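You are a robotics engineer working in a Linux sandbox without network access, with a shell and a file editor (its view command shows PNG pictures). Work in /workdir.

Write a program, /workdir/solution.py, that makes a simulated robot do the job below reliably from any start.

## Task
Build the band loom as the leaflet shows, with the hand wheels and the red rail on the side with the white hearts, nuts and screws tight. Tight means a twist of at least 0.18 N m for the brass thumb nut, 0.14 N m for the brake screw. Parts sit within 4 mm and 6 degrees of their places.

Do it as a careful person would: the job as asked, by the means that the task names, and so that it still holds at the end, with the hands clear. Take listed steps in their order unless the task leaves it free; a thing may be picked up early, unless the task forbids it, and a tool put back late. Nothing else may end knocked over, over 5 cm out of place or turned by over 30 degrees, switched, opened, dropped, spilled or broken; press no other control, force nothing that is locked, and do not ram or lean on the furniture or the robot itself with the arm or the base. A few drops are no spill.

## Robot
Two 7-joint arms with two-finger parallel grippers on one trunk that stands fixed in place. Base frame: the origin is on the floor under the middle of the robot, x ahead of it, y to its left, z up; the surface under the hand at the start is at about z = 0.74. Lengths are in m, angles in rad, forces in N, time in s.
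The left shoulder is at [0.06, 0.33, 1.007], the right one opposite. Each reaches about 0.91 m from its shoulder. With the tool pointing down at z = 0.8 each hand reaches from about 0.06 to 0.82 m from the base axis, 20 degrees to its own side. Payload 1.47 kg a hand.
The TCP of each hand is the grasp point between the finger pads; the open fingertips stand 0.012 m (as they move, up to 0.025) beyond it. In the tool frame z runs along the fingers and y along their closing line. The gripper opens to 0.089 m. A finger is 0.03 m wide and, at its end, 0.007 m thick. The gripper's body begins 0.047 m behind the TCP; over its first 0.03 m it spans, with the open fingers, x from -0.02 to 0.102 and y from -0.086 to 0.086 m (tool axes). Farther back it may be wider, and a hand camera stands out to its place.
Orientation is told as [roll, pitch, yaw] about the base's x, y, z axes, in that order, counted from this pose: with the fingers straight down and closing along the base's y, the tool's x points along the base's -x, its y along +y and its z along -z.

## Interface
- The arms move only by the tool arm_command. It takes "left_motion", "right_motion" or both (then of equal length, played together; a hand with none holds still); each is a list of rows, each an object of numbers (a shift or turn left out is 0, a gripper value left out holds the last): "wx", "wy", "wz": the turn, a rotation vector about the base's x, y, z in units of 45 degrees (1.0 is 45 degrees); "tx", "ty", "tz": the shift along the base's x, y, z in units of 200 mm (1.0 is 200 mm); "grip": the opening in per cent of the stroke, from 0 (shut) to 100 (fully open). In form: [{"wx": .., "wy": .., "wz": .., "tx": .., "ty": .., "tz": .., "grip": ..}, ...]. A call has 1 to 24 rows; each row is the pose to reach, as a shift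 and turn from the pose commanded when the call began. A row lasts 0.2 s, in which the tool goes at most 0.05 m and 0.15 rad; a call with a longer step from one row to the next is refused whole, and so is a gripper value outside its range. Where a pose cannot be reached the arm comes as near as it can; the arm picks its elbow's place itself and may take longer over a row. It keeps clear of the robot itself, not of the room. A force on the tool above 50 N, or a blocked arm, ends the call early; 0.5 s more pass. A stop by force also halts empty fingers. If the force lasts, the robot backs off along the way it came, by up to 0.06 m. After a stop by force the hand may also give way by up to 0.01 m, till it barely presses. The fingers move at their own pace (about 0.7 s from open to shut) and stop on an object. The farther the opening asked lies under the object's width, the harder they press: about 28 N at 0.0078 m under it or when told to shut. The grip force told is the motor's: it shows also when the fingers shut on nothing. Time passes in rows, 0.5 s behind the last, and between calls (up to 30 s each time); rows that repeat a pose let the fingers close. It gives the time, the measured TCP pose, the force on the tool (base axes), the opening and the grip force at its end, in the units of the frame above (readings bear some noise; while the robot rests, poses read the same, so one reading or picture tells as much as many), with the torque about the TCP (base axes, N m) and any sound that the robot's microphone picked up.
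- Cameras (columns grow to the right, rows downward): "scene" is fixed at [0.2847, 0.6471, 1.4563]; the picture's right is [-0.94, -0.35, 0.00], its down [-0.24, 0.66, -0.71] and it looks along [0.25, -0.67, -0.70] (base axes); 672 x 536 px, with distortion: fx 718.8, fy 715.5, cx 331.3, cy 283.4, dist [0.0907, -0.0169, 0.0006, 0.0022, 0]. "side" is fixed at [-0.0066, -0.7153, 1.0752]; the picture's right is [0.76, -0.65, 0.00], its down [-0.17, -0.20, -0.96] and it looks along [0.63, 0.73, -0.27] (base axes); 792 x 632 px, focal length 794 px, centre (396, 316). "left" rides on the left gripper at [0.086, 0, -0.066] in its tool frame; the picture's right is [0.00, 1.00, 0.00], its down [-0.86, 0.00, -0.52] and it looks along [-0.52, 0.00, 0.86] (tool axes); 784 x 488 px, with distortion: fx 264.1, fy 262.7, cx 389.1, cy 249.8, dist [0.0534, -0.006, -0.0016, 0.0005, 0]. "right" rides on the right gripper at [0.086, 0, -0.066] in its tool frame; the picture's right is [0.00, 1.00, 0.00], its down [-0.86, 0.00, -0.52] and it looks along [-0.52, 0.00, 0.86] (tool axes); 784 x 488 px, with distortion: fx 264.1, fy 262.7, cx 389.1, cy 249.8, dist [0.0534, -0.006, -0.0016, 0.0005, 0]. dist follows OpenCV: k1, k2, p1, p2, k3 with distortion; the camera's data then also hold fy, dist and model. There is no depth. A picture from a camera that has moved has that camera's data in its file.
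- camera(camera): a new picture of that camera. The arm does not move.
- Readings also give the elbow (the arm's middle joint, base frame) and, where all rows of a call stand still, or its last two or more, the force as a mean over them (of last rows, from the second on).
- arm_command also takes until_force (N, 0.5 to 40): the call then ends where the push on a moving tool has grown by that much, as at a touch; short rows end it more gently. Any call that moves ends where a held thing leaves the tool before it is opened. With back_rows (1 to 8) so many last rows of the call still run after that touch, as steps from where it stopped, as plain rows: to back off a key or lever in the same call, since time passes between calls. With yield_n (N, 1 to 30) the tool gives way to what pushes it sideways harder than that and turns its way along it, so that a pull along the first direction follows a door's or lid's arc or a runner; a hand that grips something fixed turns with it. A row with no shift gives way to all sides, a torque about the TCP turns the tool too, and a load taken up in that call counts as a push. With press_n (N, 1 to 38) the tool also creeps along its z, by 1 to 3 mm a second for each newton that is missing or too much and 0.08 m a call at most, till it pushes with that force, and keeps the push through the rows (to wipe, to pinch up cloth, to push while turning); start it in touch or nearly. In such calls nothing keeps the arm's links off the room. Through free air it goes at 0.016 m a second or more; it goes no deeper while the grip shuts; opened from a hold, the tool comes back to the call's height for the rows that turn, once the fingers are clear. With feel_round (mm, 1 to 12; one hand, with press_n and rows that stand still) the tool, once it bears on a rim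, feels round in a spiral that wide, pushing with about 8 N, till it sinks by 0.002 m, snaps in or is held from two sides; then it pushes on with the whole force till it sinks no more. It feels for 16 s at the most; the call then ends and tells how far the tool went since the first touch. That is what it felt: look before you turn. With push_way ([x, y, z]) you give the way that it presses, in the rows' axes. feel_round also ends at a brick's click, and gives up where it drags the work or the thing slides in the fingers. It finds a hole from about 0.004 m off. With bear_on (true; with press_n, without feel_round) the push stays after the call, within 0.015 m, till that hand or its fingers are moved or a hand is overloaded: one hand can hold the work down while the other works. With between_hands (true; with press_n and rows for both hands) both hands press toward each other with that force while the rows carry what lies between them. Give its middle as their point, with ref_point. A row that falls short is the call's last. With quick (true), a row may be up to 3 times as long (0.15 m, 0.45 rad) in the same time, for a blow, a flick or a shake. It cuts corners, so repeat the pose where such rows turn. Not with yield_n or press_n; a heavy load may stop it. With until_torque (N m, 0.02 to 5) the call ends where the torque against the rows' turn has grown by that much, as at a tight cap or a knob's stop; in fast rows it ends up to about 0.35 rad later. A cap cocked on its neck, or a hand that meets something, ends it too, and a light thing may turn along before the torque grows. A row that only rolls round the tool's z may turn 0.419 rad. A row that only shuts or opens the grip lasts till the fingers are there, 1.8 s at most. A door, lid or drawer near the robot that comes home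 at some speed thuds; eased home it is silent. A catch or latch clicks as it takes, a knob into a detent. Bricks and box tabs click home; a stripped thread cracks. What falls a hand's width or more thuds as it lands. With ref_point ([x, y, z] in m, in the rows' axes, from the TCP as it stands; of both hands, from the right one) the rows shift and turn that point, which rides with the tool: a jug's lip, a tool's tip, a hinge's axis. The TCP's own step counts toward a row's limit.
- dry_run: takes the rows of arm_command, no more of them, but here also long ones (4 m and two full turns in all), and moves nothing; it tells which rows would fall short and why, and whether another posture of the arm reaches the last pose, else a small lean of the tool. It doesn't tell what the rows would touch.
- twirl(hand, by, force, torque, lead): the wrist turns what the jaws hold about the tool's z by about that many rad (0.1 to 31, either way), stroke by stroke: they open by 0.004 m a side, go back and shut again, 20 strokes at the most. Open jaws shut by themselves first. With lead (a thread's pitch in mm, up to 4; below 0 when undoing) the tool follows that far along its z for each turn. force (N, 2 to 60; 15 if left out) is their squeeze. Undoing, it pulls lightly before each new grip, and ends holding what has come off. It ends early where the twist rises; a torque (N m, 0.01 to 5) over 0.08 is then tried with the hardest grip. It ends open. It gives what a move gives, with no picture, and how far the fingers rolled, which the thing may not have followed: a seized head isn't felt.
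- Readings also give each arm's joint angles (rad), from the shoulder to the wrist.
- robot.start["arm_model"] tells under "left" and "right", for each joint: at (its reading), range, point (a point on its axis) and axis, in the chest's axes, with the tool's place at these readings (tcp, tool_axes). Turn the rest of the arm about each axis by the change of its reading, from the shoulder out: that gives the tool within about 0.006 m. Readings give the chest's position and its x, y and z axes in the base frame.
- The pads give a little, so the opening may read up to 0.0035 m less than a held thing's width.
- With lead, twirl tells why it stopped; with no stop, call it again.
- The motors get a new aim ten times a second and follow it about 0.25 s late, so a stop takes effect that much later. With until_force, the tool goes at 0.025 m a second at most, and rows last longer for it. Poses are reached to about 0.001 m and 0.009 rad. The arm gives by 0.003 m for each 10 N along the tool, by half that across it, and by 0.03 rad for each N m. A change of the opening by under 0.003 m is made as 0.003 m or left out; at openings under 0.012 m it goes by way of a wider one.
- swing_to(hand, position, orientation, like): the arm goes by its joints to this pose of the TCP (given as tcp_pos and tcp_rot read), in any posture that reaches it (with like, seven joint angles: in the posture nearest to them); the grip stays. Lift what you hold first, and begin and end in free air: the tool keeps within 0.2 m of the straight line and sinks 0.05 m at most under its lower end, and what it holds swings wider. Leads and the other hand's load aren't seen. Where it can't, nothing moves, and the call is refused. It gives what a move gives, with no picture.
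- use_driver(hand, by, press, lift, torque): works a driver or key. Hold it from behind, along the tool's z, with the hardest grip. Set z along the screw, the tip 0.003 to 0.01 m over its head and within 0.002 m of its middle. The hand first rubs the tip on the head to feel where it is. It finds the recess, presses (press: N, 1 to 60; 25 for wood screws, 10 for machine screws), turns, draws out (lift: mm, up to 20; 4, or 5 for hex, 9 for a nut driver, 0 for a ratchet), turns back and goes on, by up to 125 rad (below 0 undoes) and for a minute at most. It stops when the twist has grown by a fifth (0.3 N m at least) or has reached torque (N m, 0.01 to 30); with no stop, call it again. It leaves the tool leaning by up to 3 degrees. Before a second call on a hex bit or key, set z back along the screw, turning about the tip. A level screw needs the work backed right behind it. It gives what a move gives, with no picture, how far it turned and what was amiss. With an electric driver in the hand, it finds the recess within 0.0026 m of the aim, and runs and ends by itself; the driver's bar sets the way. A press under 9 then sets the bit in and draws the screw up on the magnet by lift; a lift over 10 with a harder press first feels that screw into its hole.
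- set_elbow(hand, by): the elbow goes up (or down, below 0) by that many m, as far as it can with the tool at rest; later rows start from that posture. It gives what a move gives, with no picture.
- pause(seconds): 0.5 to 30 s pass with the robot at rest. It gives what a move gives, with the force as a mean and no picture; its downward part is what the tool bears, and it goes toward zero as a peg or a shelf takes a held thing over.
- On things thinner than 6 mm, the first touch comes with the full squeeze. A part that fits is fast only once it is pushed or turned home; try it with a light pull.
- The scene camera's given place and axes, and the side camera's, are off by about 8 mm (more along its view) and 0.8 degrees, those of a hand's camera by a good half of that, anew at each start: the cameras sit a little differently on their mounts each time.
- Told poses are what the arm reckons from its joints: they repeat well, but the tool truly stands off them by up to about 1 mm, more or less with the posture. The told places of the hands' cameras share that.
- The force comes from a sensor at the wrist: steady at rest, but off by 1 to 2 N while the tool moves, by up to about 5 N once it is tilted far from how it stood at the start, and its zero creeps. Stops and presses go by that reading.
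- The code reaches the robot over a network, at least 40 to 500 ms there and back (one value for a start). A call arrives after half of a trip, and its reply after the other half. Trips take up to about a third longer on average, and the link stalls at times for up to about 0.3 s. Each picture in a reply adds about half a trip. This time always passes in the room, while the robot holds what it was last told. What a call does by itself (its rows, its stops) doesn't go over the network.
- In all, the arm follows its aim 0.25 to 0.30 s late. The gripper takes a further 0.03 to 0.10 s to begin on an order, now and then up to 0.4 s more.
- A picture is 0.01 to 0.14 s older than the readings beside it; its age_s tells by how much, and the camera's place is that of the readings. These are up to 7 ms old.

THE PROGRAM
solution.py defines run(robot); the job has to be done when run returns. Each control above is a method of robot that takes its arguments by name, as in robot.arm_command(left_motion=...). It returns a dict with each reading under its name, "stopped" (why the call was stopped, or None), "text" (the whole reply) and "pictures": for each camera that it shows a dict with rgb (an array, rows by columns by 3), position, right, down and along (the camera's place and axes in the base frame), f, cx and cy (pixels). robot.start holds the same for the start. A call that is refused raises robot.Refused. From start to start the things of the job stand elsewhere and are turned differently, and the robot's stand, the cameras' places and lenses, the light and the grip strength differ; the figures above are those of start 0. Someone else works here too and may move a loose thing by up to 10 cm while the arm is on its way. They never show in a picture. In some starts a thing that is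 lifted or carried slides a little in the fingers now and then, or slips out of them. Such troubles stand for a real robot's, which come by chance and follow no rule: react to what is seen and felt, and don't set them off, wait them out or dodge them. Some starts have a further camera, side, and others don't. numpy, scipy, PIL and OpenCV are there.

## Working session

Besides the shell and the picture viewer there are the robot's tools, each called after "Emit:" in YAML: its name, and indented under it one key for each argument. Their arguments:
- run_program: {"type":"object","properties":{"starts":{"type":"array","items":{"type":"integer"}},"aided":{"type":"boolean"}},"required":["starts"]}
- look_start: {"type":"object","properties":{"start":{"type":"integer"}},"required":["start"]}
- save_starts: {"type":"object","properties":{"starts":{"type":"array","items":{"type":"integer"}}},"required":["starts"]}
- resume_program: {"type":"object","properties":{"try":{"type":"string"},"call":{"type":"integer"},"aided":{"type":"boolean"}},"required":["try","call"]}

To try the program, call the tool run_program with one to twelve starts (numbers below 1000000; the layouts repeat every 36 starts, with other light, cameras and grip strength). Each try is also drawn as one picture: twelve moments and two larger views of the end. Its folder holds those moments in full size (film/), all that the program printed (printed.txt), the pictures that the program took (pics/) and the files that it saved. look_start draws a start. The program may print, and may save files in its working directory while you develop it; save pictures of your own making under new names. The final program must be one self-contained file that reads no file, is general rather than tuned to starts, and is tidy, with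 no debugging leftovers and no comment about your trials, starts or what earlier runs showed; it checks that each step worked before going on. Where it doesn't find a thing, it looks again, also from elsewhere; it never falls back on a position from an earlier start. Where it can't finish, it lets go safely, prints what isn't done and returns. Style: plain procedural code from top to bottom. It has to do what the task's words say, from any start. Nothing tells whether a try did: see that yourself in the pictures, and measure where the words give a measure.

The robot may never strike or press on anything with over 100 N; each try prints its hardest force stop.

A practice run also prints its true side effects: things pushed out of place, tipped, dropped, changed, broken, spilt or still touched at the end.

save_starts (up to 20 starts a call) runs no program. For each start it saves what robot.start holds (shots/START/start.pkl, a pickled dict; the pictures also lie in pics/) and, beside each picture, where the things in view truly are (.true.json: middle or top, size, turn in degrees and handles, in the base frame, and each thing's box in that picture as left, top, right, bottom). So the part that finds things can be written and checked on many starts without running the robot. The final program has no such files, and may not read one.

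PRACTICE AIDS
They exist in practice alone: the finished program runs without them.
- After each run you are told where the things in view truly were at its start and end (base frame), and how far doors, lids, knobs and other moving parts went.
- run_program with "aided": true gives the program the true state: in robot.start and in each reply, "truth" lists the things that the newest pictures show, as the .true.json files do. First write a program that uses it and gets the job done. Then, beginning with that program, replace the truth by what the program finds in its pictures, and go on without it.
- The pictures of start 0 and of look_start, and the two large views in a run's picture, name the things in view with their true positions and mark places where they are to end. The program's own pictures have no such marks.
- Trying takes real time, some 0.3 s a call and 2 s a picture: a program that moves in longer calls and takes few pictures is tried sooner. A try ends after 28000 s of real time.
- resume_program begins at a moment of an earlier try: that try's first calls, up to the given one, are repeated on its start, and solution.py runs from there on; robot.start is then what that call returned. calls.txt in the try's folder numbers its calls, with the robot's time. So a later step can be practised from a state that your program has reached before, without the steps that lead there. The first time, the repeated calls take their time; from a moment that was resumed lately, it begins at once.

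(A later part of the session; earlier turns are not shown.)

```bash
cd /workdir; cat src/d_see.py src/e_find.py
```

```text
# ---------------------------------------------------------------- pictures

def make_view(picture, hand, tool, levers, gap):
    """A picture freed of its distortion, with its edges and the part of it that the fingers leave free."""
    f, cx, cy = picture["f"], picture["cx"], picture["cy"]
    height, width = picture["rgb"].shape[:2]
    lens, ideal = (np.array([[f, 0, cx], [0, fy, cy], [0, 0, 1]]) for fy in (picture.get("fy", f), f))
    u, v = cv2.initUndistortRectifyMap(lens, np.array(picture.get("dist", np.zeros(5)), float), None, ideal,
                                       (width, height), cv2.CV_32FC1)
    rgb = cv2.GaussianBlur(cv2.remap(picture["rgb"].astype(np.float32), u, v, cv2.INTER_CUBIC), (0, 0), 0.6)
    axes = Rotation.from_matrix(np.array([picture["right"], picture["down"], picture["along"]]).T).as_matrix()
    view = dict(hand=hand, told=tool, levers=levers, on_tool=inverse(tool) @ pose(picture["position"], axes), gap=gap, f=f,
                centre=np.array([cx, cy]), rgb=np.clip(rgb + 0.5, 0, 255).astype(np.uint8),
                framed=(u > 3) & (u < width - 4) & (v > 3) & (v < height - 4))
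    place_view(view)
    fingers = np.zeros((height, width), np.uint8)
    for box in finger_model(gap)["boxes"]:
        corners = project(view, apply(view["tool"], list(itertools.product(*box.T))))[0]
        cv2.fillConvexPoly(fingers, cv2.convexHull(corners.astype(np.int32)), 1)
    view["free"] = view["framed"] & (cv2.dilate(fingers, np.ones((9, 9))) == 0)
    dx, dy = (cv2.Sobel(rgb, cv2.CV_32F, *order) for order in ((1, 0), (0, 1)))
    heading = np.arctan2((2 * dx * dy).sum(2), (dx * dx - dy * dy).sum(2)) / 2 + np.pi / 2
    edges = cv2.Canny(dx.astype(np.int16), dy.astype(np.int16), 22, 40, L2gradient=True) > 0
    view["edges"] = np.where(edges & view["free"], (heading * 16 / np.pi).astype(int) % 16, -9).astype(np.int8)
    return view


def take_view(hand):
    picture = command("camera", camera=hand)["pictures"][hand]
    return make_view(picture, hand, *joint_state(hand), finger_gap(hand))


def place_view(view):
    """Sets where the tool and its camera truly stood, by the calibration."""
    view["tool"] = nudged(view["told"], view["levers"] @ S["zero"][view["hand"]])
    view["camera"] = view["tool"] @ view["on_tool"] @ S["mount"][view["hand"]]


def project(view, points):
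    """Pixels of points, and the points in the camera's frame."""
    local = apply(inverse(view["camera"]), points)
    return local[..., :2] / np.maximum(local[..., 2:], 1e-3) * view["f"] + view["centre"], local


def at_pixels(image, uv):
    """The picture's values at pixels; those outside it read as its border."""
    height, width = image.shape[:2]
    return image[np.clip(uv[..., 1] + 0.5, 0, height - 1).astype(int), np.clip(uv[..., 0] + 0.5, 0, width - 1).astype(int)]


def has_colour(rgb, colour):
    """Which pixels of a picture have the colour."""
    hue, saturation, brightness = cv2.split(cv2.cvtColor(rgb * np.float32(1 / 255), cv2.COLOR_RGB2HSV))
    return np.any([((hue - h0) % 360 <= h1 - h0) & (saturation >= s0) & (saturation <= s1) & (brightness >= b0)
                   & (brightness <= b1) for h0, h1, s0, s1, b0, b1 in COLOURS[colour]], 0)


def edge_distances(view, coloured):
    """For 8 headings, each pixel's distance in quarter pixels to an edge that runs that way beside the colour."""
    edges = np.where(cv2.dilate(coloured, np.ones((5, 5))) > 0, view["edges"], -9)
    away = (((edges < 0) | ((edges - 2 * k + 1) & 15 > 3)).astype(np.uint8) for k in range(8))
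    return np.array([cv2.convertScaleAbs(np.minimum(cv2.distanceTransform(a, cv2.DIST_L2, 3), 63), alpha=4) for a in away])


def outline_match(model, poses, view, slack, edges=None):
    """For many poses: the share of the outline that is in the picture, and the share that lies near edges."""
    T = (inverse(view["camera"]) @ poses).astype(np.float32)
    if edges is None:
        way = -unit(np.einsum("nij,ni->nj", T[:, :3, :3], T[:, :3, 3]))
        row = np.minimum(np.arccos(np.clip(way[:, 2], -1, 1)) * 12 / np.pi, 11).astype(int)
        column = (np.arctan2(way[:, 1], way[:, 0]) * 12 / np.pi + 12).astype(int) % 24
        edges = outline_table(model)[row * 24 + column]
    turned = edges.reshape(*edges.shape[:-2], -1, 3).astype(np.float32) @ np.swapaxes(T[:, :3, :3], 1, 2)
    points, tangents = turned[:, 0::2] + T[:, None, :3, 3], turned[:, 1::2]
    depth = np.maximum(points[..., 2], 1e-3)
    x, y = points[..., 0] / depth, points[..., 1] / depth
    heading = np.arctan2(tangents[..., 1] - y * tangents[..., 2], tangents[..., 0] - x * tangents[..., 2])
    height, width = view["free"].shape
    u = np.clip(x * view["f"] + np.float32(view["centre"][0] + 0.5), 0, width - 1).astype(np.int32)
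    v = np.clip(y * view["f"] + np.float32(view["centre"][1] + 0.5), 0, height - 1).astype(np.int32)
    shown = view["free"][v, u]
    away = view["distances"][(heading * (8 / np.pi) + 8).astype(np.int32) % 8, v, u]
    near = 1 - away / np.minimum(6 + 4 * slack * view["f"] / depth, 250)
    return shown.mean(1), (shown * np.maximum(near, 0)).mean(1)


def unhidden(view, points, others):
    """Which points none of the other things hides."""
    eye, seen = view["camera"][:3, 3], np.ones(len(points), bool)
    sight = unit(points - eye)
    for other in others:
        model, back = S["models"][other["kind"]], inverse(other["pose"])
        close = np.flatnonzero(length(np.cross(sight, other["pose"][:3, 3] - eye)) < model["radius"])
        if len(close) and other["kind"] != "mat":
            seen[close] &= ~blocked(model, apply(back, points[close]), apply(back, eye), -0.4 * MM)
    return seen


def shown_edges(model, T, view, others):
    """The model's edge points that a view shows, in the model's frame."""
    eye = view["camera"][:3, 3]
    edges = visible_edges(model, apply(inverse(T), eye))
    points, back = apply(T, edges[:, :3]), inverse(view["tool"])
    keep = at_pixels(view["framed"], project(view, points)[0])
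    keep &= ~blocked(finger_model(view["gap"]), apply(back, points), apply(back, eye), 1 * MM)
    return edges[keep][unhidden(view, points[keep], others)]


def edge_misses(edges, T, view, radius):
    """How far across, in pixels, the nearest picture edge is from each model edge point, and how that changes."""
    points = apply(T, edges[:, :3])
    uv, local = project(view, points)
    along = unit(project(view, points + 0.2 * MM * edges[:, 3:] @ T[:3, :3].T)[0] - uv)
    across = along[:, ::-1] * [-1, 1]
    offsets = np.arange(-np.ceil(radius) - 1, np.ceil(radius) + 1.1, 0.5)
    grid = (uv[:, None, None] + across[:, None, None] * offsets[:, None]
            + along[:, None, None] * np.array([-1, 1])[:, None, None]).astype(np.float32).reshape(len(uv), -1, 2)
    strips = cv2.remap(view["rgb"], grid, None, cv2.INTER_CUBIC).astype(np.float32).reshape(len(uv), 2, -1, 3)
    profile = strips.mean(1)
    slope = length(profile[:, 2:] - profile[:, :-2])
    before, peak, after = slope[:, :-2], slope[:, 1:-1], slope[:, 2:]
    straight = length(strips[:, 0, 2:-2] - strips[:, 1, 2:-2]) < peak + 3
    offsets = offsets[2:-2] + 0.25 * (before - after) / np.minimum(before - 2 * peak + after, -1e-6)
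    merit = np.where((peak >= before) & (peak > after) & (peak > 4) & straight & (np.abs(offsets) < radius),
                     peak / (peak + 8) * np.exp(-(offsets / radius) ** 2), 0)
    best = np.arange(len(uv)), merit.argmax(1)
    pull = np.c_[across, -(across * local[:, :2]).sum(1) / local[:, 2]] * view["f"] / local[:, 2:]
    miss = np.where(merit[best] > 0, offsets[best], 0)
    weight = np.where(merit[best] > 0, peak[best] / (peak[best] + 8) / (1 + (3 * miss / radius) ** 2), 0)
    outward = pull @ view["camera"][:3, :3].T
    return dict(miss=miss, weight=weight, by_thing=np.c_[outward, np.cross(points - T[:3, 3], outward)],
                by_camera=-np.c_[pull, np.cross(local, pull)])


def fit_pose(kind, T, views, others=(), radii=(4, 3, 2, 1.5, 1.5), spread=(0.02, 0.02, 0.02, 0.5, 0.5, 0.5), axes=np.eye(3)):
    """Moves a model onto the edges in the views; spread tells how far it may shift and turn along the axes."""
    model, start = S["models"][kind], T
    both = np.kron(np.eye(2), axes)
    prior = both @ np.diag(1 / np.square(spread)) @ both.T
    for k, radius in enumerate(radii):
        if k % 2 == 0:
            shown = [(view, shown_edges(model, T, view, others)) for view in views]
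        H, g = prior.copy(), prior @ step_between(T, start)
        for view, edges in shown:
            if len(edges) > 5:
                e = edge_misses(edges, T, view, radius)
                H += e["by_thing"].T * e["weight"] @ e["by_thing"]
                g += e["by_thing"].T * e["weight"] @ e["miss"]
        T = nudged(T, np.linalg.solve(H, g))
    return T


def colour_share(model, T, view, others):
    """How well the thing's colour shows where it should, from 0 to 1."""
    shares = [1]
    for patch in model["patches"]:
        points = apply(T, patch)
        uv = project(view, points)[0]
        coloured = has_colour(at_pixels(view["rgb"], uv)[None], model["colour"])[0]
        coloured = coloured[unhidden(view, points, others) & at_pixels(view["free"], uv)]
        shares.append((coloured.sum() + 1) / (0.7 * len(coloured) + 1))
    return min(shares)


def agreement(kind, T, views, others=(), radius=2.5):
    """How well the views bear out a thing at a pose, from 0 to 1, and how many whole views of it they hold."""
    model, total, count = S["models"][kind], 0, 0
    for view in views:
        edges = shown_edges(model, T, view, others)
        if len(edges) > 5:
            e = edge_misses(edges, T, view, radius)
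            share = len(edges) / len(visible_edges(model, apply(inverse(T), view["camera"][:3, 3])))
            on_edges = np.mean((e["weight"] > 0) * np.exp(-(e["miss"] / (0.48 * radius)) ** 2))
            total, count = total + share * on_edges * colour_share(model, T, view, others), count + share
    return total / max(count, 1e-9), count


# ---------------------------------------------------------------- finding things

def covers(kind, points, margin):
    """Which points lie over the mat or the base, grown by the margin."""
    over = np.zeros(len(points), bool)
    for thing in every(kind):
        reach = S["models"][kind]["boxes"][0, 1, :2] + margin
        over |= (np.abs(apply(inverse(thing["pose"]), points)[:, :2]) < reach).all(1)
    return over


def grounds(middle, reach, step, margin):
    """Grid points round a place, on each surface that may bear a thing there."""
    x, y = np.meshgrid(*(np.arange(-r, r + step, step) for r in np.broadcast_to(reach, 2)))
    points = np.c_[x.ravel() + middle[0], y.ravel() + middle[1], np.zeros(x.size)]
    if not every("mat"):
        return points + MAT_Z * Z
    off_base = ~covers("base", points, -margin)
    return np.vstack([points[off_base & ~covers("mat", points, -margin)] + TABLE_Z * Z,
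                      points[off_base & covers("mat", points, margin)] + MAT_Z * Z,
                      points[covers("base", points, margin)] + BASE_Z * Z])


def ground_under(point):
    return BASE_Z if covers("base", point[None], 0)[0] else MAT_Z if covers("mat", point[None], 0)[0] else TABLE_Z


def orientations(model, step, leaning):
    """The orientations in which a thing may lie, or else lean."""
    ups = model["rests"]
    if leaning:
        slopes = [a for a in np.arange(0, 360, 22.5) if a % 90 or model["round"]]
        ups = [turn(axis, a) @ up for axis, up in ((Y, Z), (X, Z))[:2 - model["round"]] for a in slopes]
    headings = turn(Z, np.arange(0, 360, 180 / np.ceil(min(model["size"] / step * 1.2, 45))))
    R = np.concatenate([headings @ turn_onto(up, Z) for up in ups])
    return R[distinct(model, R, 3 if len(headings) > 40 else 7)]


def search_step(model):
    return np.clip(model["size"] / 14, 2.5 * MM, 8 * MM)


def prepared(view, colour, others):
    """A view with its distances to the edges of a colour, and the depth at which known things block it."""
    depth = np.where(view["free"], np.float32(9), np.float32(0))
    for thing in others:
        if thing["kind"] not in ("mat", "base", "leaflet"):
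            for box in S["models"][thing["kind"]]["hulls"]:
                uv, local = project(view, apply(thing["pose"], list(itertools.product(*box.T))))
                if local[:, 2].min() > 0.02:
                    covered = cv2.fillConvexPoly(np.zeros(depth.shape, np.uint8), cv2.convexHull(uv.astype(np.int32)), 1)
                    np.minimum(depth, local[:, 2].max(), out=depth, where=covered > 0)
    coloured = has_colour(view["rgb"], colour).astype(np.uint8)
    distances = edge_distances(view, coloured)
    return dict(view, distances=distances, depth=depth.astype(np.float16),
                nearest=np.where(cv2.dilate(coloured, np.ones((7, 7))), distances.min(0), np.uint8(255)))


def in_sight(view, points):
    """Which points a prepared view shows, their pixels and their depths."""
    uv, local = project(view, points)
    return (at_pixels(view["depth"], uv) > local[..., 2]) & (local[..., 2] > 0.03), uv, local[..., 2]


def match(model, poses, views, slack, least=-1):
    """How well the outline at each pose lies on edges in the views; poses that fall under the least are given up."""
    tally, alive = np.zeros((len(poses), 2)), np.ones(len(poses), bool)
    for view in views:
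        shown = np.flatnonzero(alive)
        shown = shown[in_sight(view, poses[shown, :3, 3])[0] | (model["size"] > 0.1)]
        for first in range(0, len(shown), 4000):
            some = shown[first:first + 4000]
            tally[some] += np.transpose(outline_match(model, poses[some], view, slack))
        alive &= tally[:, 1] > least * tally[:, 0] - 0.2
    return alive * tally[:, 1] / (tally[:, 0] + 0.6)


def guesses(model, views, middle, reach, thorough):
    """Poses on a grid round a place at which the model may be, the likeliest first."""
    step = search_step(model)
    thickness = np.sort(model["high"] - model["low"])[1]
    ground = grounds(middle, reach, step, min(model["size"] / 3, 0.03))
    choices = [(ground, orientations(model, step, False))]
    if thorough:
        choices.append((ground, orientations(model, step, True)))
    elif model["size"] < 0.05:
        brink = covers("mat", ground, 0.02) & ~covers("mat", ground, -0.01)
        choices.append((ground[brink], orientations(model, step, True)))
    poses, scores = np.zeros((0, 4, 4)), np.zeros(0)
    for points, R in choices:
        heights = np.round(lowest(model, R), 3)
        for height in np.unique(heights):
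            seeds, votes = points + height * Z, np.zeros((2, len(points)))
            for view in views:
                shown, uv, depth = in_sight(view, seeds)
                near = at_pixels(view["nearest"], uv)
                votes += [shown, shown & (near < 255) & (near * depth / view["f"] / 4 < thickness / 2 + step)]
            seeds = seeds[(votes[1] >= min(len(views), 2)) & (votes[1] >= 0.5 * votes[0])]
            for some in np.array_split(seeds, len(seeds) * np.sum(heights == height) // 40000 + 1):
                fresh = pose(some[:, None], R[heights == height]).reshape(-1, 4, 4)
                poses, scores = np.concatenate([poses, fresh]), np.r_[scores, match(model, fresh, views, step, 0.35)]
                best = np.argsort(-scores)[:min(np.count_nonzero(scores), 20000)]
                poses, scores = poses[best], scores[best]
    return poses


def polished(model, poses, views):
    """The best matching pose round each of these rough ones, and its match."""
    random = np.random.default_rng(0)
    for reach in search_step(model) * np.array([0.9, 0.45, 0.25]):
        steps = random.uniform(-reach, reach, (90, 4)) * (np.arange(90) > 0)[:, None]
        tries = pose(poses[:, None, :3, 3] + steps[:, :3] * [1, 1, 0.3],
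                     turn(Z, np.degrees(steps[:, 3] / model["radius"])) @ poses[:, None, :3, :3])
        scores = match(model, tries.reshape(-1, 4, 4), views, reach / 2).reshape(len(poses), -1)
        poses = tries[np.arange(len(poses)), scores.argmax(1)]
    return poses, scores.max(1)


def laid_flat(model, T):
    """The pose in which the thing rests on the surface under it, if it nearly does."""
    ups = (model["flips"] @ model["rests"].T).transpose(0, 2, 1).reshape(-1, 3)
    up = T[2, :3]
    if model["round"]:
        ups = np.c_[np.outer(length(ups[:, :2]), unit(up[:2])), ups[:, 2]]
    rest = ups[np.argmax(ups @ up)]
    if rest @ up < 0.96:
        return None
    R = turn_onto(T[:3, :3] @ rest, Z) @ T[:3, :3]
    return pose([*T[:2, 3], ground_under(T[:3, 3]) + lowest(model, R)], R)


def settle(kind, T, views, others):
    """Fits a thing as it lies flat and as it leans; gives the merit and the pose of the more credible fit."""
    model, fits = S["models"][kind], []
    free = fit_pose(kind, T, views, others, (3, 3, 2, 1.5))
    flat = laid_flat(model, T)
    flat = laid_flat(model, free) if flat is None else pose(T[:3, 3], flat[:3, :3])
    if flat is not None:
        flat = fit_pose(kind, flat, views, others, (3, 2, 1.5, 1.5), (0.02, 0.02, 3e-4, 1e-4, 1e-4, 0.5))
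        fits.append((merit(kind, flat, views, others) - hovering(kind, flat), flat))
    fits.append((merit(kind, free, views, others) - hovering(kind, free) - 0.05, free))
    return max(fits, key=lambda fit: fit[0])


def hovering(kind, T):
    """What speaks against a pose that touches no surface or sinks into one, unless it is at a seat."""
    if any(length(spot_pose(seat)[:2, 3] - T[:2, 3]) < 4 * MM for seat in empty_seats(kind)):
        return 0
    below = [level for level in (TABLE_Z, MAT_Z, BASE_Z) if level <= ground_under(T[:3, 3]) + 0.009]
    height = T[2, 3] - lowest(S["models"][kind], T[:3, :3]) - np.array(below)
    return (np.clip(20 * (height - 2 * MM), 0, 0.12) + np.clip(25 * (-height - 1 * MM), 0, 0.5)).min()


def look_alikes(model, T):
    """Other poses in which the thing would fill much the same room: turned over or round, or slid along."""
    extent, middle = model["high"] - model["low"], (model["high"] + model["low"]) / 2
    if model["size"] < 0.06:
        bulk, R = model["body"].mean(0), orientations(model, 0.003, False)
        poses = pose(apply(T, bulk) - R @ bulk, R)
        poses[:, 2, 3] = ground_under(T[:3, 3]) + lowest(model, R)
        return np.concatenate([poses, [T @ pose(2 * bulk[2] * Z, turn(X, 180))]])
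    R = Rotation.create_group("O").as_matrix()
    R = np.concatenate([[np.eye(3)], R[np.abs(np.abs(R) @ extent - extent).max(1) < 5 * MM]])
    poses = [T @ pose(middle - r @ middle, r) for r in R[distinct(model, R, 10)]]
    poses = np.array([other for other in poses if (laid_flat(model, other) is None) == (laid_flat(model, T) is None)])
    slides = np.arange(-48, 49, 4) * MM if model["size"] > 0.1 else [0]
    return shifted(poses[:, None], np.outer(slides, T[:3, np.argmax(extent)])).reshape(-1, 4, 4)


def overlaps(kind, T, others):
    body = apply(T, S["models"][kind]["body"])
    return any(inside(S["models"][t["kind"]], apply(inverse(t["pose"]), body)).mean() > 0.25
               for t in others if t["kind"] != "mat")


def nearest_views(views, point, count):
    """The prepared views that show a point from nearest by."""
    showing = [view for view in views if in_sight(view, point)[0]]
    return sorted(showing, key=lambda view: length(project(view, point)[1]))[:count]


def empty_seats(kind):
    return [seat for seat in S["seats"] if seat["kind"] == kind and seat["on"]["pose"] is not None and not seat["part"]]


def seat_guesses(kind, middle, reach):
    """For each empty seat of this kind near a place, poses from down in it to up on its rim."""
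    return [shifted(spot_pose(seat), np.outer(np.arange(-THREAD * bool(seat["torque"]), min(seat["depth"], 0.025), 0.003), Z))
            for seat in empty_seats(kind) if (np.abs(spot_pose(seat)[:2, 3] - middle[:2]) < np.add(reach, 0.01)).all()]


def candidates(kind, views, middle, reach, thorough, count):
    """The best fitting thing of this kind at each of the likeliest places."""
    model, others, places, found = S["models"][kind], known(), [], []
    views = [prepared(view, model["colour"], others) for view in views]
    poses = guesses(model, views, middle, reach, thorough)
    for T in seat_guesses(kind, middle, reach):
        near = nearest_views(views, T[0, :3, 3], 6)
        if near:
            places.append((*polished(model, T, near), near))
    while len(poses) and len(places) < 3 * count + 2:
        here = length(poses[:, :3, 3] - poses[0, :3, 3]) < min(0.4 * model["size"], 0.03)
        tries, poses = poses[here][:300], poses[~here]
        near = nearest_views(views, tries[0, :3, 3], 6)
        if near and not overlaps(kind, tries[0], others):
            places.append((*polished(model, tries[distinct(model, tries[:, :3, :3], 25)[:6]], near), near))
    for tries, scores, near in sorted(places, key=lambda place: -place[1].max()):
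        tries = tries[np.argsort(-scores)[:3]]
        if len(found) == count or overlaps(kind, tries[0], [c for c in found if c["merit"] > SURE]):
            continue
        fits = [settle(kind, T, near, others) for T in tries]
        score, T = max(fits, key=lambda fit: fit[0])
        if score > 0.3:
            tries = look_alikes(model, T)
            tries = polished(model, tries, near)[0] if len(tries) < 25 else tries
            tries = sorted(tries, key=lambda T: -merit(kind, T, near[:3], others, 4))[:3]
            score, T = max(fits + [settle(kind, T, near, others) for T in tries], key=lambda fit: fit[0])
        found.append(dict(kind=kind, pose=T, merit=score, views=[dict(view, distances=None, depth=None, nearest=None) for view in near[:4]]))
    return found


def merit(kind, T, views, others, radius=2.5):
    score, count = agreement(kind, T, views, others, radius)
    return score * count / (count + 0.25)


def known(without=()):
    return [t for t in S["things"] if t["pose"] is not None and not any(t is w for w in without)]


def find(things, views, middle, reach, least=SURE, thorough=False):
    """Gives the things that have no pose the best fitting ones near a place; tells the doubtful fits left over."""
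    kinds = [thing["kind"] for thing in lost(things)]
    found = [c for kind in sorted(set(kinds)) for c in candidates(kind, views, middle, reach, thorough, len(kinds) + 2)]
    found.sort(key=lambda c: -c["merit"])
    for c in found:
        waiting = [thing for thing in lost(things) if thing["kind"] == c["kind"]]
        if waiting and c["merit"] > least and not overlaps(c["kind"], c["pose"], known()):
            waiting[0].update(c)
    return [c for c in found if c["merit"] > 0.25 and not overlaps(c["kind"], c["pose"], known())]


def lost(things):
    return [thing for thing in things if thing["pose"] is None]


def look(hand, target, count, distance=0.26):
    """Takes pictures of a place from sides that differ as much as the arm allows."""
    ray = CAMERA_AXES @ unit(np.array([0, -0.3, 1]))
    downward = turn(Y, np.degrees(np.arcsin(-ray[0]))) @ TOOL_AT_ZERO
    leans = [np.eye(3)] + [turn(turn(Z, a) @ X, b) for a in range(0, 360, 30) for b in (18, 33, 48)]
    R = (np.array(leans)[:, None] @ turn(Z, np.arange(0, 360, 30)) @ downward).reshape(-1, 3, 3)
    R = R[R[:, 2, 2] < -0.7]
    tools, rays = pose(target - R @ (CAMERA_AT + distance * ray), R), R @ ray
    joints, usable = in_reach(hand, tools)
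    around = obstacles()
    usable &= (hand_room(tools, FULL_GAP, around) > 0.015) & (gaps(forearm_boxes(hand, joints), around) > 0.015)
    for other in known():
        if length(other["pose"][:3, 3] - target) > 0.03 and other["kind"] not in ("mat", "base"):
            back = inverse(other["pose"])
            usable &= ~blocked(S["models"][other["kind"]], apply(back, target - distance * rays), apply(back, target), 0)
    views, fresh = [], np.full(len(R), 2.0)
    while len(views) < count and usable.any():
        effort = np.abs(joints - natural_joints(hand)).max(1)
        k = np.argmax(np.where(usable, fresh - 0.2 * effort - 2 * np.abs(rays[:, 2] + 0.92) - R[:, 2, 2], -9))
        usable[k] = False
        try:
            travel(hand, tools[k], None if S["held"][hand] else FULL_GAP)
        except Blocked:
            continue
        views.append(take_view(hand))
        apart = np.arccos(np.clip((np.einsum("nij,ij->n", R, R[k]) - 1) / 2, -1, 1))
        fresh = np.minimum(fresh, np.minimum(length(rays - rays[k]) / 0.6, 1) + np.minimum(apart / 1.4, 1))
    return views


def calibrate(views, radii):
    """Finds how the cameras sit on their mounts and how far the joints read off, together with the base's pose."""
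    base = every("base")[0]
    prior = np.diag(1 / np.square([1, 1, 1e-6, 1e-6, 1e-6, 1] + 2 * ([0.0015] * 6 + [0.0003] * 7)))
    for radius in radii:
        offsets = [np.r_[step_between(S["mount"][hand], np.eye(4)), -S["zero"][hand]] for hand in HANDS]
        H, g = prior.copy(), prior @ np.concatenate([np.zeros(6), *offsets])
        for view in views:
            edges = shown_edges(S["models"]["base"], base["pose"], view, known([base]))
            edges = edges[np.abs(edges[:, 2]) < 1e-4]
            if len(edges) > 30:
                e = edge_misses(edges, base["pose"], view, radius)
                shift, spin = view["levers"][:3].T, view["levers"][3:].T
                by_joints = -e["by_thing"] @ np.c_[shift + np.cross(spin, base["pose"][:3, 3] - view["tool"][:3, 3]), spin].T
                J = np.hstack([e["by_thing"]] + [np.c_[e["by_camera"], by_joints] * (view["hand"] == hand) for hand in HANDS])
                H, g = H + J.T * e["weight"] @ J, g + J.T * e["weight"] @ e["miss"]
        steps = np.linalg.solve(H, g)
        base["pose"] = nudged(base["pose"], steps[:6])
        for hand, step in zip(HANDS, steps[6:].reshape(2, 13)):
            S["mount"][hand] = S["mount"][hand] @ nudged(np.eye(4), step[:6])
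            S["zero"][hand] = S["zero"][hand] + step[6:]
        for view in views:
            place_view(view)
```

```bash
cd /workdir; cat src/f_survey.py src/g_plan.py src/i_task.py
```

```text
# ---------------------------------------------------------------- the first look round

def set_up(robot):
    start = robot.start
    S.update(robot=robot, reading=start, arms=start["arm_model"], chest=np.array(start["chest position"]), things=[],
             seats=[], failed=[], held=dict.fromkeys(HANDS), mount=dict.fromkeys(HANDS, np.eye(4)), zero=dict.fromkeys(HANDS, np.zeros(7)),
             models={kind: make_model(shape) for kind, shape in SHAPES.items()})
    for hand in HANDS:
        move(hand, shifted(tool_pose(hand), Z * (1.1 - tool_pose(hand)[2, 3])), gap=FULL_GAP)
    for hand in HANDS:
        swing(hand, park_pose(hand))


def add(*kinds):
    things = [dict(kind=kind, pose=None) for kind in kinds]
    S["things"] += things
    return things


def levelled(T, height):
    return pose([*T[:2, 3], height], turn(Z, np.degrees(np.arctan2(T[1, 0], T[0, 0]))))


def on_base(x, y, z=0):
    """A point given in mm from the middle of the base's top, with the hearts toward -x."""
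    return apply(every("base")[0]["pose"], np.array([x, y, z]) * MM)


def find_base():
    """Finds the base and the leaflet from high above, and turns the base's frame by the hearts."""
    base, leaflet = add("base", "leaflet")
    views = []
    for hand, y in (("left", 0.05), ("left", 0.2), ("right", -0.15)):
        views += look(hand, np.array([0.58, y, MAT_Z]), 3, 0.43)
        find([base], views[::-1], (0.55, 0), (0.35, 0.4), 0.15)
        find([leaflet], views, (0.8, 0), 0.3, 0.15)
        if not lost(S["things"]):
            break
    else:
        raise Trouble("the base or the leaflet was not found")
    base["pose"] = levelled(base["pose"], BASE_Z)
    whiteness = [sum(at_pixels(view["rgb"], project(view, on_base(x, y))[0]).min().item()
                     for y in (-55, 55) for view in base["views"]) for x in (-69, 69)]
    if whiteness[1] > whiteness[0]:
        base["pose"] = base["pose"] @ pose(R=turn(Z, 180))
    return views


def find_mat(views):
    """The mat is the green patch round the base."""
    x, y = np.meshgrid(np.arange(-500, 500, 4), np.arange(-700, 700, 4))
    points = apply(every("base")[0]["pose"], np.stack([x, y, np.full(x.shape, -24)], 2) * MM)
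    votes = np.zeros(x.shape)
    for view in views:
        uv = project(view, points)[0]
        votes += at_pixels(view["free"], uv) * (has_colour(at_pixels(view["rgb"], uv), "green") - 0.4)
    green = cv2.morphologyEx((votes > 0.5).astype(np.uint8), cv2.MORPH_OPEN, np.ones((3, 3)))
    patch = max(cv2.findContours(green, cv2.RETR_EXTERNAL, cv2.CHAIN_APPROX_NONE)[0], key=cv2.contourArea)
    corners = cv2.boxPoints(cv2.minAreaRect(points[patch[:, 0, 1], patch[:, 0, 0], :2].astype(np.float32)))
    short = min(corners[1] - corners[0], corners[2] - corners[1], key=length)
    guess = pose([*corners.mean(0), MAT_Z], turn(Z, np.degrees(np.arctan2(short[1], short[0]))))
    fitted = fit_pose("mat", guess, views, known(), (8, 6, 4, 3, 2), (0.02, 0.02, 1e-5, 1e-5, 1e-5, 0.1))
    add("mat")[0]["pose"] = fitted


def look_round():
    """Takes pictures of the whole work place with both hands, and calibrates their cameras on the base."""
    views = find_base()
    base, leaflet = S["things"]
    middle = on_base(0, 0)
    for hand, places in (("left", [(-0.12, 0.33), (0.1, 0.36), (0.2, 0.15)]), ("right", [(-0.1, -0.33), (0.1, -0.3)])):
        views += look(hand, middle, 4)
        for x, y in places:
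            views += look(hand, middle + [x, y, 0], 2)
    calibrate(views, (14, 12, 10, 8, 6, 5, 4, 4, 3, 3, 2, 2, 1.5))
    for hand in HANDS:
        if agreement("base", base["pose"], [view for view in views if view["hand"] == hand])[0] < 0.5:
            raise Trouble(f"the {hand} camera could not be calibrated")
    leaflet["pose"] = fit_pose("leaflet", leaflet["pose"], views, known([leaflet]), (8, 6, 4, 3))
    return views


def look_closer(point, count, distance):
    """Pictures of a place by the hand that is nearer to it, or else by the other."""
    for hand in sorted(HANDS, key=lambda hand: (not S["held"][hand], length(shoulder(hand) - point))):
        views = look(hand, point, count, distance)
        if views:
            return views
    return []


def seek(things, views, middle, reach, least=LIKELY):
    """Finds things in the views, looking closer where a fit is doubtful; tells whether all are found."""
    for thorough in (False, True):
        doubtful = find(things, views, middle, reach, thorough=thorough)
        for c in doubtful[:len(lost(things)) + 2]:
            same = [thing for thing in lost(things) if thing["kind"] == c["kind"]]
            if same and not overlaps(c["kind"], c["pose"], known()):
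                close = look_closer(c["pose"][:3, 3], 3, 0.15 + S["models"][c["kind"]]["size"] / 2)
                views += close
                find(lost(things), close + c["views"][:max(2 - len(close), 0)], c["pose"][:3, 3], 0.03, least, True)
        if not lost(things):
            return True
    return False


def seek_everywhere(things, views, first=0):
    """Searches the whole work place, with more pictures from elsewhere for as long as something is missing."""
    rounds = [([], LIKELY), ([(x, y) for y in (380, 130, -130, -380) for x in (-140, 170)], LIKELY - 0.04),
              ([(x, y) for y in (-460, -230, 0, 230, 460) for x in (-180, 40, 260)], LIKELY - 0.09)]
    for places, least in rounds[first:]:
        views += [view for x, y in places for view in look_closer(on_base(x, y, -24), 1, 0.24)]
        if seek(things, views[-22:], on_base(60, 0), (0.33, 0.58) if places else (0.31, 0.47), least):
            return
    raise Trouble(f"the {lost(things)[0]['kind']} was not found")


def find_holder(thing):
    """A holder is under the thing that it holds."""
    kind = HOLDERS[thing["kind"]]
    along = thing["pose"][:3, 2 if S["models"][thing["kind"]]["round"] else 0]
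    guess = pose(thing["pose"][:3, 3], turn(Z, np.degrees(np.arctan2(along[1], along[0]))))
    guess = levelled(guess, ground_under(guess[:3, 3]) - S["models"][kind]["low"][2])
    guess = fit_pose(kind, guess, thing["views"], known(), (3, 2), (0.001, 0.001, 1e-5, 1e-5, 1e-5, 0.01))
    add(kind)[0]["pose"] = guess


def find_parts(views):
    find_mat(views)
    held = add(*HOLDERS)
    seek_everywhere(held, views)
    for thing in held:
        find_holder(thing)
    for kinds in (["screw block"], ["red rail", "blue rail"], ["notched post"] * 4 + ["grooved post"] * 2,
                  ["washer"] * 2, ["nut"] * 2, ["screw"] * 2):
        seek_everywhere(add(*kinds), views)
    for thing in S["things"]:
        thing.pop("views", None)


# ---------------------------------------------------------------- planning grips

def grips_of(kind):
    """Tool poses in a thing's frame, the widths there, and costs that are low for a broad hold near the middle."""
    model = S["models"][kind]
    if "grips" not in model:
        across, back = (a.ravel() * MM for a in np.meshgrid(np.arange(-14.5, 15), np.arange(0.5, 25)))
        found = []
        for axis, width, points, insets in GRIPS[kind]:
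            width, reach, rows = width * MM, tip_reach(width * MM), []
            pads = [np.c_[across, np.full(across.shape, side * (width / 2 - 0.5 * MM)), reach - back] for side in (-1, 1)]
            by_faces = model["round"] and axis[2] == 1
            R = turn_onto(Y, axis) @ turn(Y, [0] if by_faces else np.arange(0, 360, 15))[:, None] @ turn(Z, [0, 180])
            R = R.reshape(-1, 3, 3)
            asides = (0, -0.01, 0.01, -0.02, 0.02)[:5 if by_faces else 3 if model["size"] < 0.06 else 1]
            for point, inset, aside in itertools.product(np.array(points) * MM, np.array(insets) * MM, asides):
                tools = pose(point - R @ [aside, 0, reach - inset], R)
                room = gaps(placed_boxes(hand_model(width + PLAY), tools), placed_boxes(model, np.eye(4))).min(1)
                rows += [(T, min(inside(model, apply(T, pad)).sum() for pad in pads), length(point), aside)
                         for T in tools[room > (2 if model["round"] else 4) * MM]]
            broadest = min(max(row[1] for row in rows), 250)
            found += [(T, width, 0.25 * broadest / min(area, broadest) + 5 * offset + 50 * abs(aside), aside == 0)
                      for T, area, offset, aside in rows if area > 0.15 * broadest]
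        model["grips"] = dict(zip(("tools", "widths", "costs", "centred"), map(np.array, zip(*found))))
    return model["grips"]


def variants(model, T):
    """The poses in which a thing looks just as it does at this one."""
    if not model["round"]:
        return T @ pose(R=model["flips"])
    level = unit(np.cross(Z, T[:3, 2])) if abs(T[2, 2]) < 0.9999 else Y
    R = np.stack([np.cross(level, T[:3, 2]), level, T[:3, 2]], 1)
    return pose(T[:3, 3], (R @ model["flips"][:, None] @ turn(Z, np.arange(0, 360, 15))).reshape(-1, 3, 3))


def aligned(model, T, goal):
    """The pose that is as good as the goal and needs the least turn from T."""
    options = goal[:3, :3] @ model["flips"]
    if model["round"]:
        options = [turn_onto(T[:3, 2], R[:, 2]) @ T[:3, :3] for R in options]
    return pose(goal[:3, 3], max(options, key=lambda R: np.trace(R.T @ T[:3, :3])))


def backed(T, distance):
    return shifted(T, -distance * T[..., :3, 2])


def efforts(tools, gap, rise, around):
    """For both hands, what it costs to work at each tool pose: coming along the fingers and going straight up."""
    costs = np.full((2, len(tools)), np.inf)
    ok = np.flatnonzero((tools[:, 2, 2] < -0.38) & (np.abs(tools[:, 2, 1]) < 0.72))
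    room = np.full(len(tools), 0.008)
    for back, up in ((0, 0), (APPROACH / 2, 0), (APPROACH, 0), (0, rise / 2), (0, rise)):
        if len(ok):
            room[ok] = np.minimum(room[ok], hand_room(shifted(backed(tools[ok], back), up * Z), gap, around, 0.011))
            ok = ok[room[ok] > 0.6 * MM]
    for k, hand in enumerate(HANDS):
        near = ok[length(tools[ok, :3, 3] - 0.25 * tools[ok, :3, 2] - shoulder(hand)) < 0.8]
        if len(near):
            poses = np.concatenate([tools[near], backed(tools[near], APPROACH), shifted(tools[near], rise * Z)])
            joints, reached = in_reach(hand, poses)
            reached &= gaps(forearm_boxes(hand, joints), around) > 0.01
            joints, reached = joints.reshape(3, -1, 7), reached.reshape(3, -1).all(0)
            strain = 0.02 * joints[0, :, 6] ** 2 + 0.1 * joints[0, :, 4] ** 2 + 2 * np.maximum(0.9 - joints[..., 3].min(0), 0)
            slant = 2.5 * (1 + tools[near, 2, 2]) + 1.5 * np.abs(tools[near, 2, 1])
            costs[k, near] = np.where(reached, strain + slant + 120 * (0.008 - room[near]), np.inf)
        for T in (T for failed, T in S["failed"] if failed == hand):
            costs[k] += 1.5 * (length(tools[:, :3, 3] - T[:3, 3]) < 0.02) * (
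                np.einsum("nij,ij->n", tools[:, :3, :3], T[:3, :3]) > 2.8)
    return costs


def holds(kind, spot, around, grips, wanted, play, leans=(0,)):
    """For both hands and each wanted grip: the least cost and the tool pose of holding a thing at a spot.

    A thing may lean about its x in the closing fingers, at a cost.
    """
    poses = np.array([variants(S["models"][kind], spot_pose(spot) @ pose(R=turn(X, lean))) for lean in leans])
    tools = poses.reshape(-1, 1, 4, 4) @ grips["tools"]
    costs = np.full((2,) + tools.shape[:2], np.inf)
    for width in np.unique(grips["widths"][wanted]):
        some = wanted & (grips["widths"] == width)
        costs[:, :, some] = efforts(tools[:, some].reshape(-1, 4, 4), width + play, spot["depth"] + HOVER,
                                    around).reshape(2, len(tools), -1)
    costs += np.repeat(np.abs(leans) / 12, poses.shape[1])[:, None]
    return costs.min(1), tools[costs.argmin(1), np.arange(len(wanted))]


def make_spot(on, at, depth=0, **details):
    """A place for a part, given in the frame of the thing it is on; depth is how far the part goes down into it."""
    return dict(on=on, at=at, depth=depth, **details)


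def spot_pose(spot):
    return spot["on"]["pose"] @ spot["at"]


def depth_of(thing):
    """How far a thing has to rise to be free of what it may be in or on."""
    return max([0.018] + [seat["depth"] for seat in empty_seats(thing["kind"])
                          if length(spot_pose(seat)[:2, 3] - thing["pose"][:2, 3]) < 0.01])


def stopovers(thing, around):
    """Free places where a thing can be put down to be gripped anew or by the other hand."""
    model, mat = S["models"][thing["kind"]], every("mat")[0]
    x, y = np.meshgrid(np.arange(-0.15, 0.151, 0.015), np.arange(-0.39, 0.391, 0.015))
    points = np.c_[x.ravel(), y.ravel(), np.zeros(x.size)]
    frames = mat["pose"] @ pose(points + 0.03 * Z)
    room = gaps((frames, np.tile([1e-3, 1e-3, 0.03], (len(points), 1))), around, 0.08)
    reach = np.max([length(frames[:, :2, 3] - shoulder(hand)[:2]) for hand in HANDS], 0)
    worth, spots = np.minimum(room, 0.065) - 0.15 * np.abs(reach - 0.58), []
    for _ in range(3):
        point = points[np.argmax(np.where(room > min(model["radius"], 0.025) + 0.008, worth, -9))]
        worth = worth - 0.05 * (length(points - point) < 0.12)
        for up in model["rests"]:
            R = turn(Z, np.arange(0, 360, 45)) @ turn_onto(up, Z)
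            spots += [make_spot(mat, pose(point + lowest(model, r) * Z, r)) for r in R[distinct(model, R, 10)]]
    return [spot for spot in spots if gaps(placed_boxes(model, spot_pose(spot)), around).min() > 0.01
            and covers("mat", apply(spot_pose(spot), model["body"]), -0.01).all()]


def route(thing, goal, hops, play):
    """The cheapest way of a thing to its goal in so many moves at the most: its cost and its first move."""
    kind, around, grips = thing["kind"], obstacles([thing]), grips_of(thing["kind"])
    wanted = grips["centred"] | (play < PLAY)
    spots = [goal, make_spot(thing, np.eye(4), depth_of(thing))]
    options = [holds(kind, goal, around, grips, wanted, play),
               holds(kind, spots[1], around, grips, wanted, play, (0, -10, 10, -18, 18) if "rail" in kind else (0,))]
    wanted = (grips["centred"] & (hops > 2)) | np.isfinite(options[0][0]).any(0) | np.isfinite(options[1][0]).any(0)
    if hops > 1 and np.isfinite(options[1][0]).any():
        spots += stopovers(thing, around)
        options += [holds(kind, spot, around, grips, wanted, play) for spot in spots[2:]]
    costs = np.array([option[0] + grips["costs"] / 2 for option in options])
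    moves = np.array([(costs + leaving).min((1, 2)) for leaving in costs]) + 1.2
    moves[:, 1] = np.inf
    remaining = np.r_[0, np.full(len(spots) - 1, np.inf)]
    for _ in range(hops - 1):
        remaining = np.minimum(remaining, (moves + remaining).min(1))
    stop = np.argmin(moves[1] + remaining)
    k, g = np.unravel_index(np.argmin(costs[1] + costs[stop]), costs.shape[1:])
    return dict(cost=moves[1, stop] + remaining[stop], thing=thing, spot=spots[stop], hand=HANDS[k], play=play,
                grip=grips["tools"][g], width=grips["widths"][g], take=options[1][1][k, g], put=options[stop][1][k, g])


def plan(things, goal):
    """The next move for one of the things, the one that gets to the goal most easily if any gets there at once."""
    best = min((route(thing, goal, 1, PLAY) for thing in things), key=lambda way: way["cost"])
    for thing, (hops, play, good) in itertools.product(things, ((2, PLAY, 3.3), (3, PLAY / 2, 9))):
        if best["cost"] > (good if thing is things[0] else 99):
            best = min(best, route(thing, goal, hops, play), key=lambda way: way["cost"])
    if best["cost"] > 99:
        raise Blocked(f"no way to grip the {things[0]['kind']} was found")
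    return best


# ---------------------------------------------------------------- the loom

def seats():
    """The leaflet's steps 2 to 9: where each part goes, how far it slides in, and the twist that makes it tight."""
    base, rail = every("base")[0], every("red rail")[0]
    along, across = turn(Z, 90), turn(Y, 90)
    rows = [("notched post", base, (x, y, 18), along, 16, 0) for y in (-110, 110) for x in (68, -68)]
    rows += [("grooved post", base, (x, 0, 18), turn(Z, -90 * np.sign(x)), 105, 0) for x in (59, -59)]
    rows += [("warp beam", base, (0, 110, 38), across, 20, 0), ("cloth beam", base, (0, -110, 38), across, 20, 0)]
    rows += [("red rail", base, (-68, 0, 55), along, 37, 0), ("blue rail", base, (68, 0, 55), along, 37, 0)]
    rows += [("washer", base, (x, 0, 68), along, 25, 0) for x in (68, -68)]
    rows += [("nut", base, (x, 0, 85), along, 11, 0.26) for x in (68, -68)]
    rows += [("screw", rail, (x, 0, 11), along, 14, 0.2) for x in (110, -110)]
    rows += [("heddle", base, (0, 0, 45), along, 53, 0)]
    return [make_spot(on, pose(np.array(at) * MM, R), depth * MM, kind=kind, torque=torque,
                      part=None, tight=not torque, turned=0, mishaps=0)
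            for kind, on, at, R, depth, torque in rows]


def undone():
    return [seat for seat in S["seats"] if not (seat["part"] and seat["tight"])]


def recover():
    """Empties the hands and finds what is missing, after a look at the loom if it may have been pushed."""
    missing = [thing["last"][:3, 3] for thing in lost(S["things"])]
    if any(S["held"].values()) or (missing and covers("base", np.array(missing), 0.02).any()):
        check_loom()
    for hand in HANDS:
        if S["held"][hand]:
            put_aside(hand)
    for thing in lost(S["things"]):
        find_again(thing)


def work_on(seat):
    """Makes one move toward a seat: tightens its part, brings one to it, or sets one down for a better grip."""
    if seat["part"]:
        return fasten(seat)
    way = plan(loose(every(seat["kind"])), seat)
    log("PLAN", seat["kind"], way["hand"], round(way["cost"], 1), "final" if way["spot"] is seat else "stop")
    end = way["take"]
    try:
        pick_up(way)
        end = way["put"]
        set_down(way)
    except Trouble as trouble:
        if isinstance(trouble, Blocked) or S["held"][way["hand"]]:
            S["failed"].append((way["hand"], end))
        raise


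def build():
    """Takes the leaflet's steps in their order, and after a mishap goes on from how things then stand."""
    for _ in range(120):
        try:
            recover()
            if not undone():
                check_loom()
                return
            checkpoint(undone()[0]["kind"])
            work_on(undone()[0])
        except (Trouble, S["robot"].Refused) as trouble:
            say("Trying again:", trouble)
            log("TROUBLE", trouble)
            seat = (undone() or S["seats"][-1:])[0]
            seat["mishaps"] += 1
            if seat["mishaps"] > 9:
                raise
    raise Trouble("there were too many moves")


def clear_hands():
    """Sets down what is still held, and takes both hands away from the work."""
    for hand in HANDS:
        for step in (put_aside, let_down, park):
            try:
                if S["held"][hand] or step is park:
                    step(hand)
            except (Trouble, S["robot"].Refused) as trouble:
                print("While clearing the hands:", trouble)


def park(hand):
    if length(tool_pose(hand)[:3, 3] - park_pose(hand)[:3, 3]) > 0.02:
        cross(hand, park_pose(hand), None, 0)


def run(robot):
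    try:
        set_up(robot)
        find_parts(look_round())
        S["seats"] = seats()
        build()
    except (Trouble, robot.Refused) as trouble:
        print("Giving up:", trouble)
    clear_hands()
    left = [seat["kind"] for seat in undone()] if S["seats"] else ["all parts"]
    print("Not done: " + ", ".join(left) if left else "The loom is built.")
```

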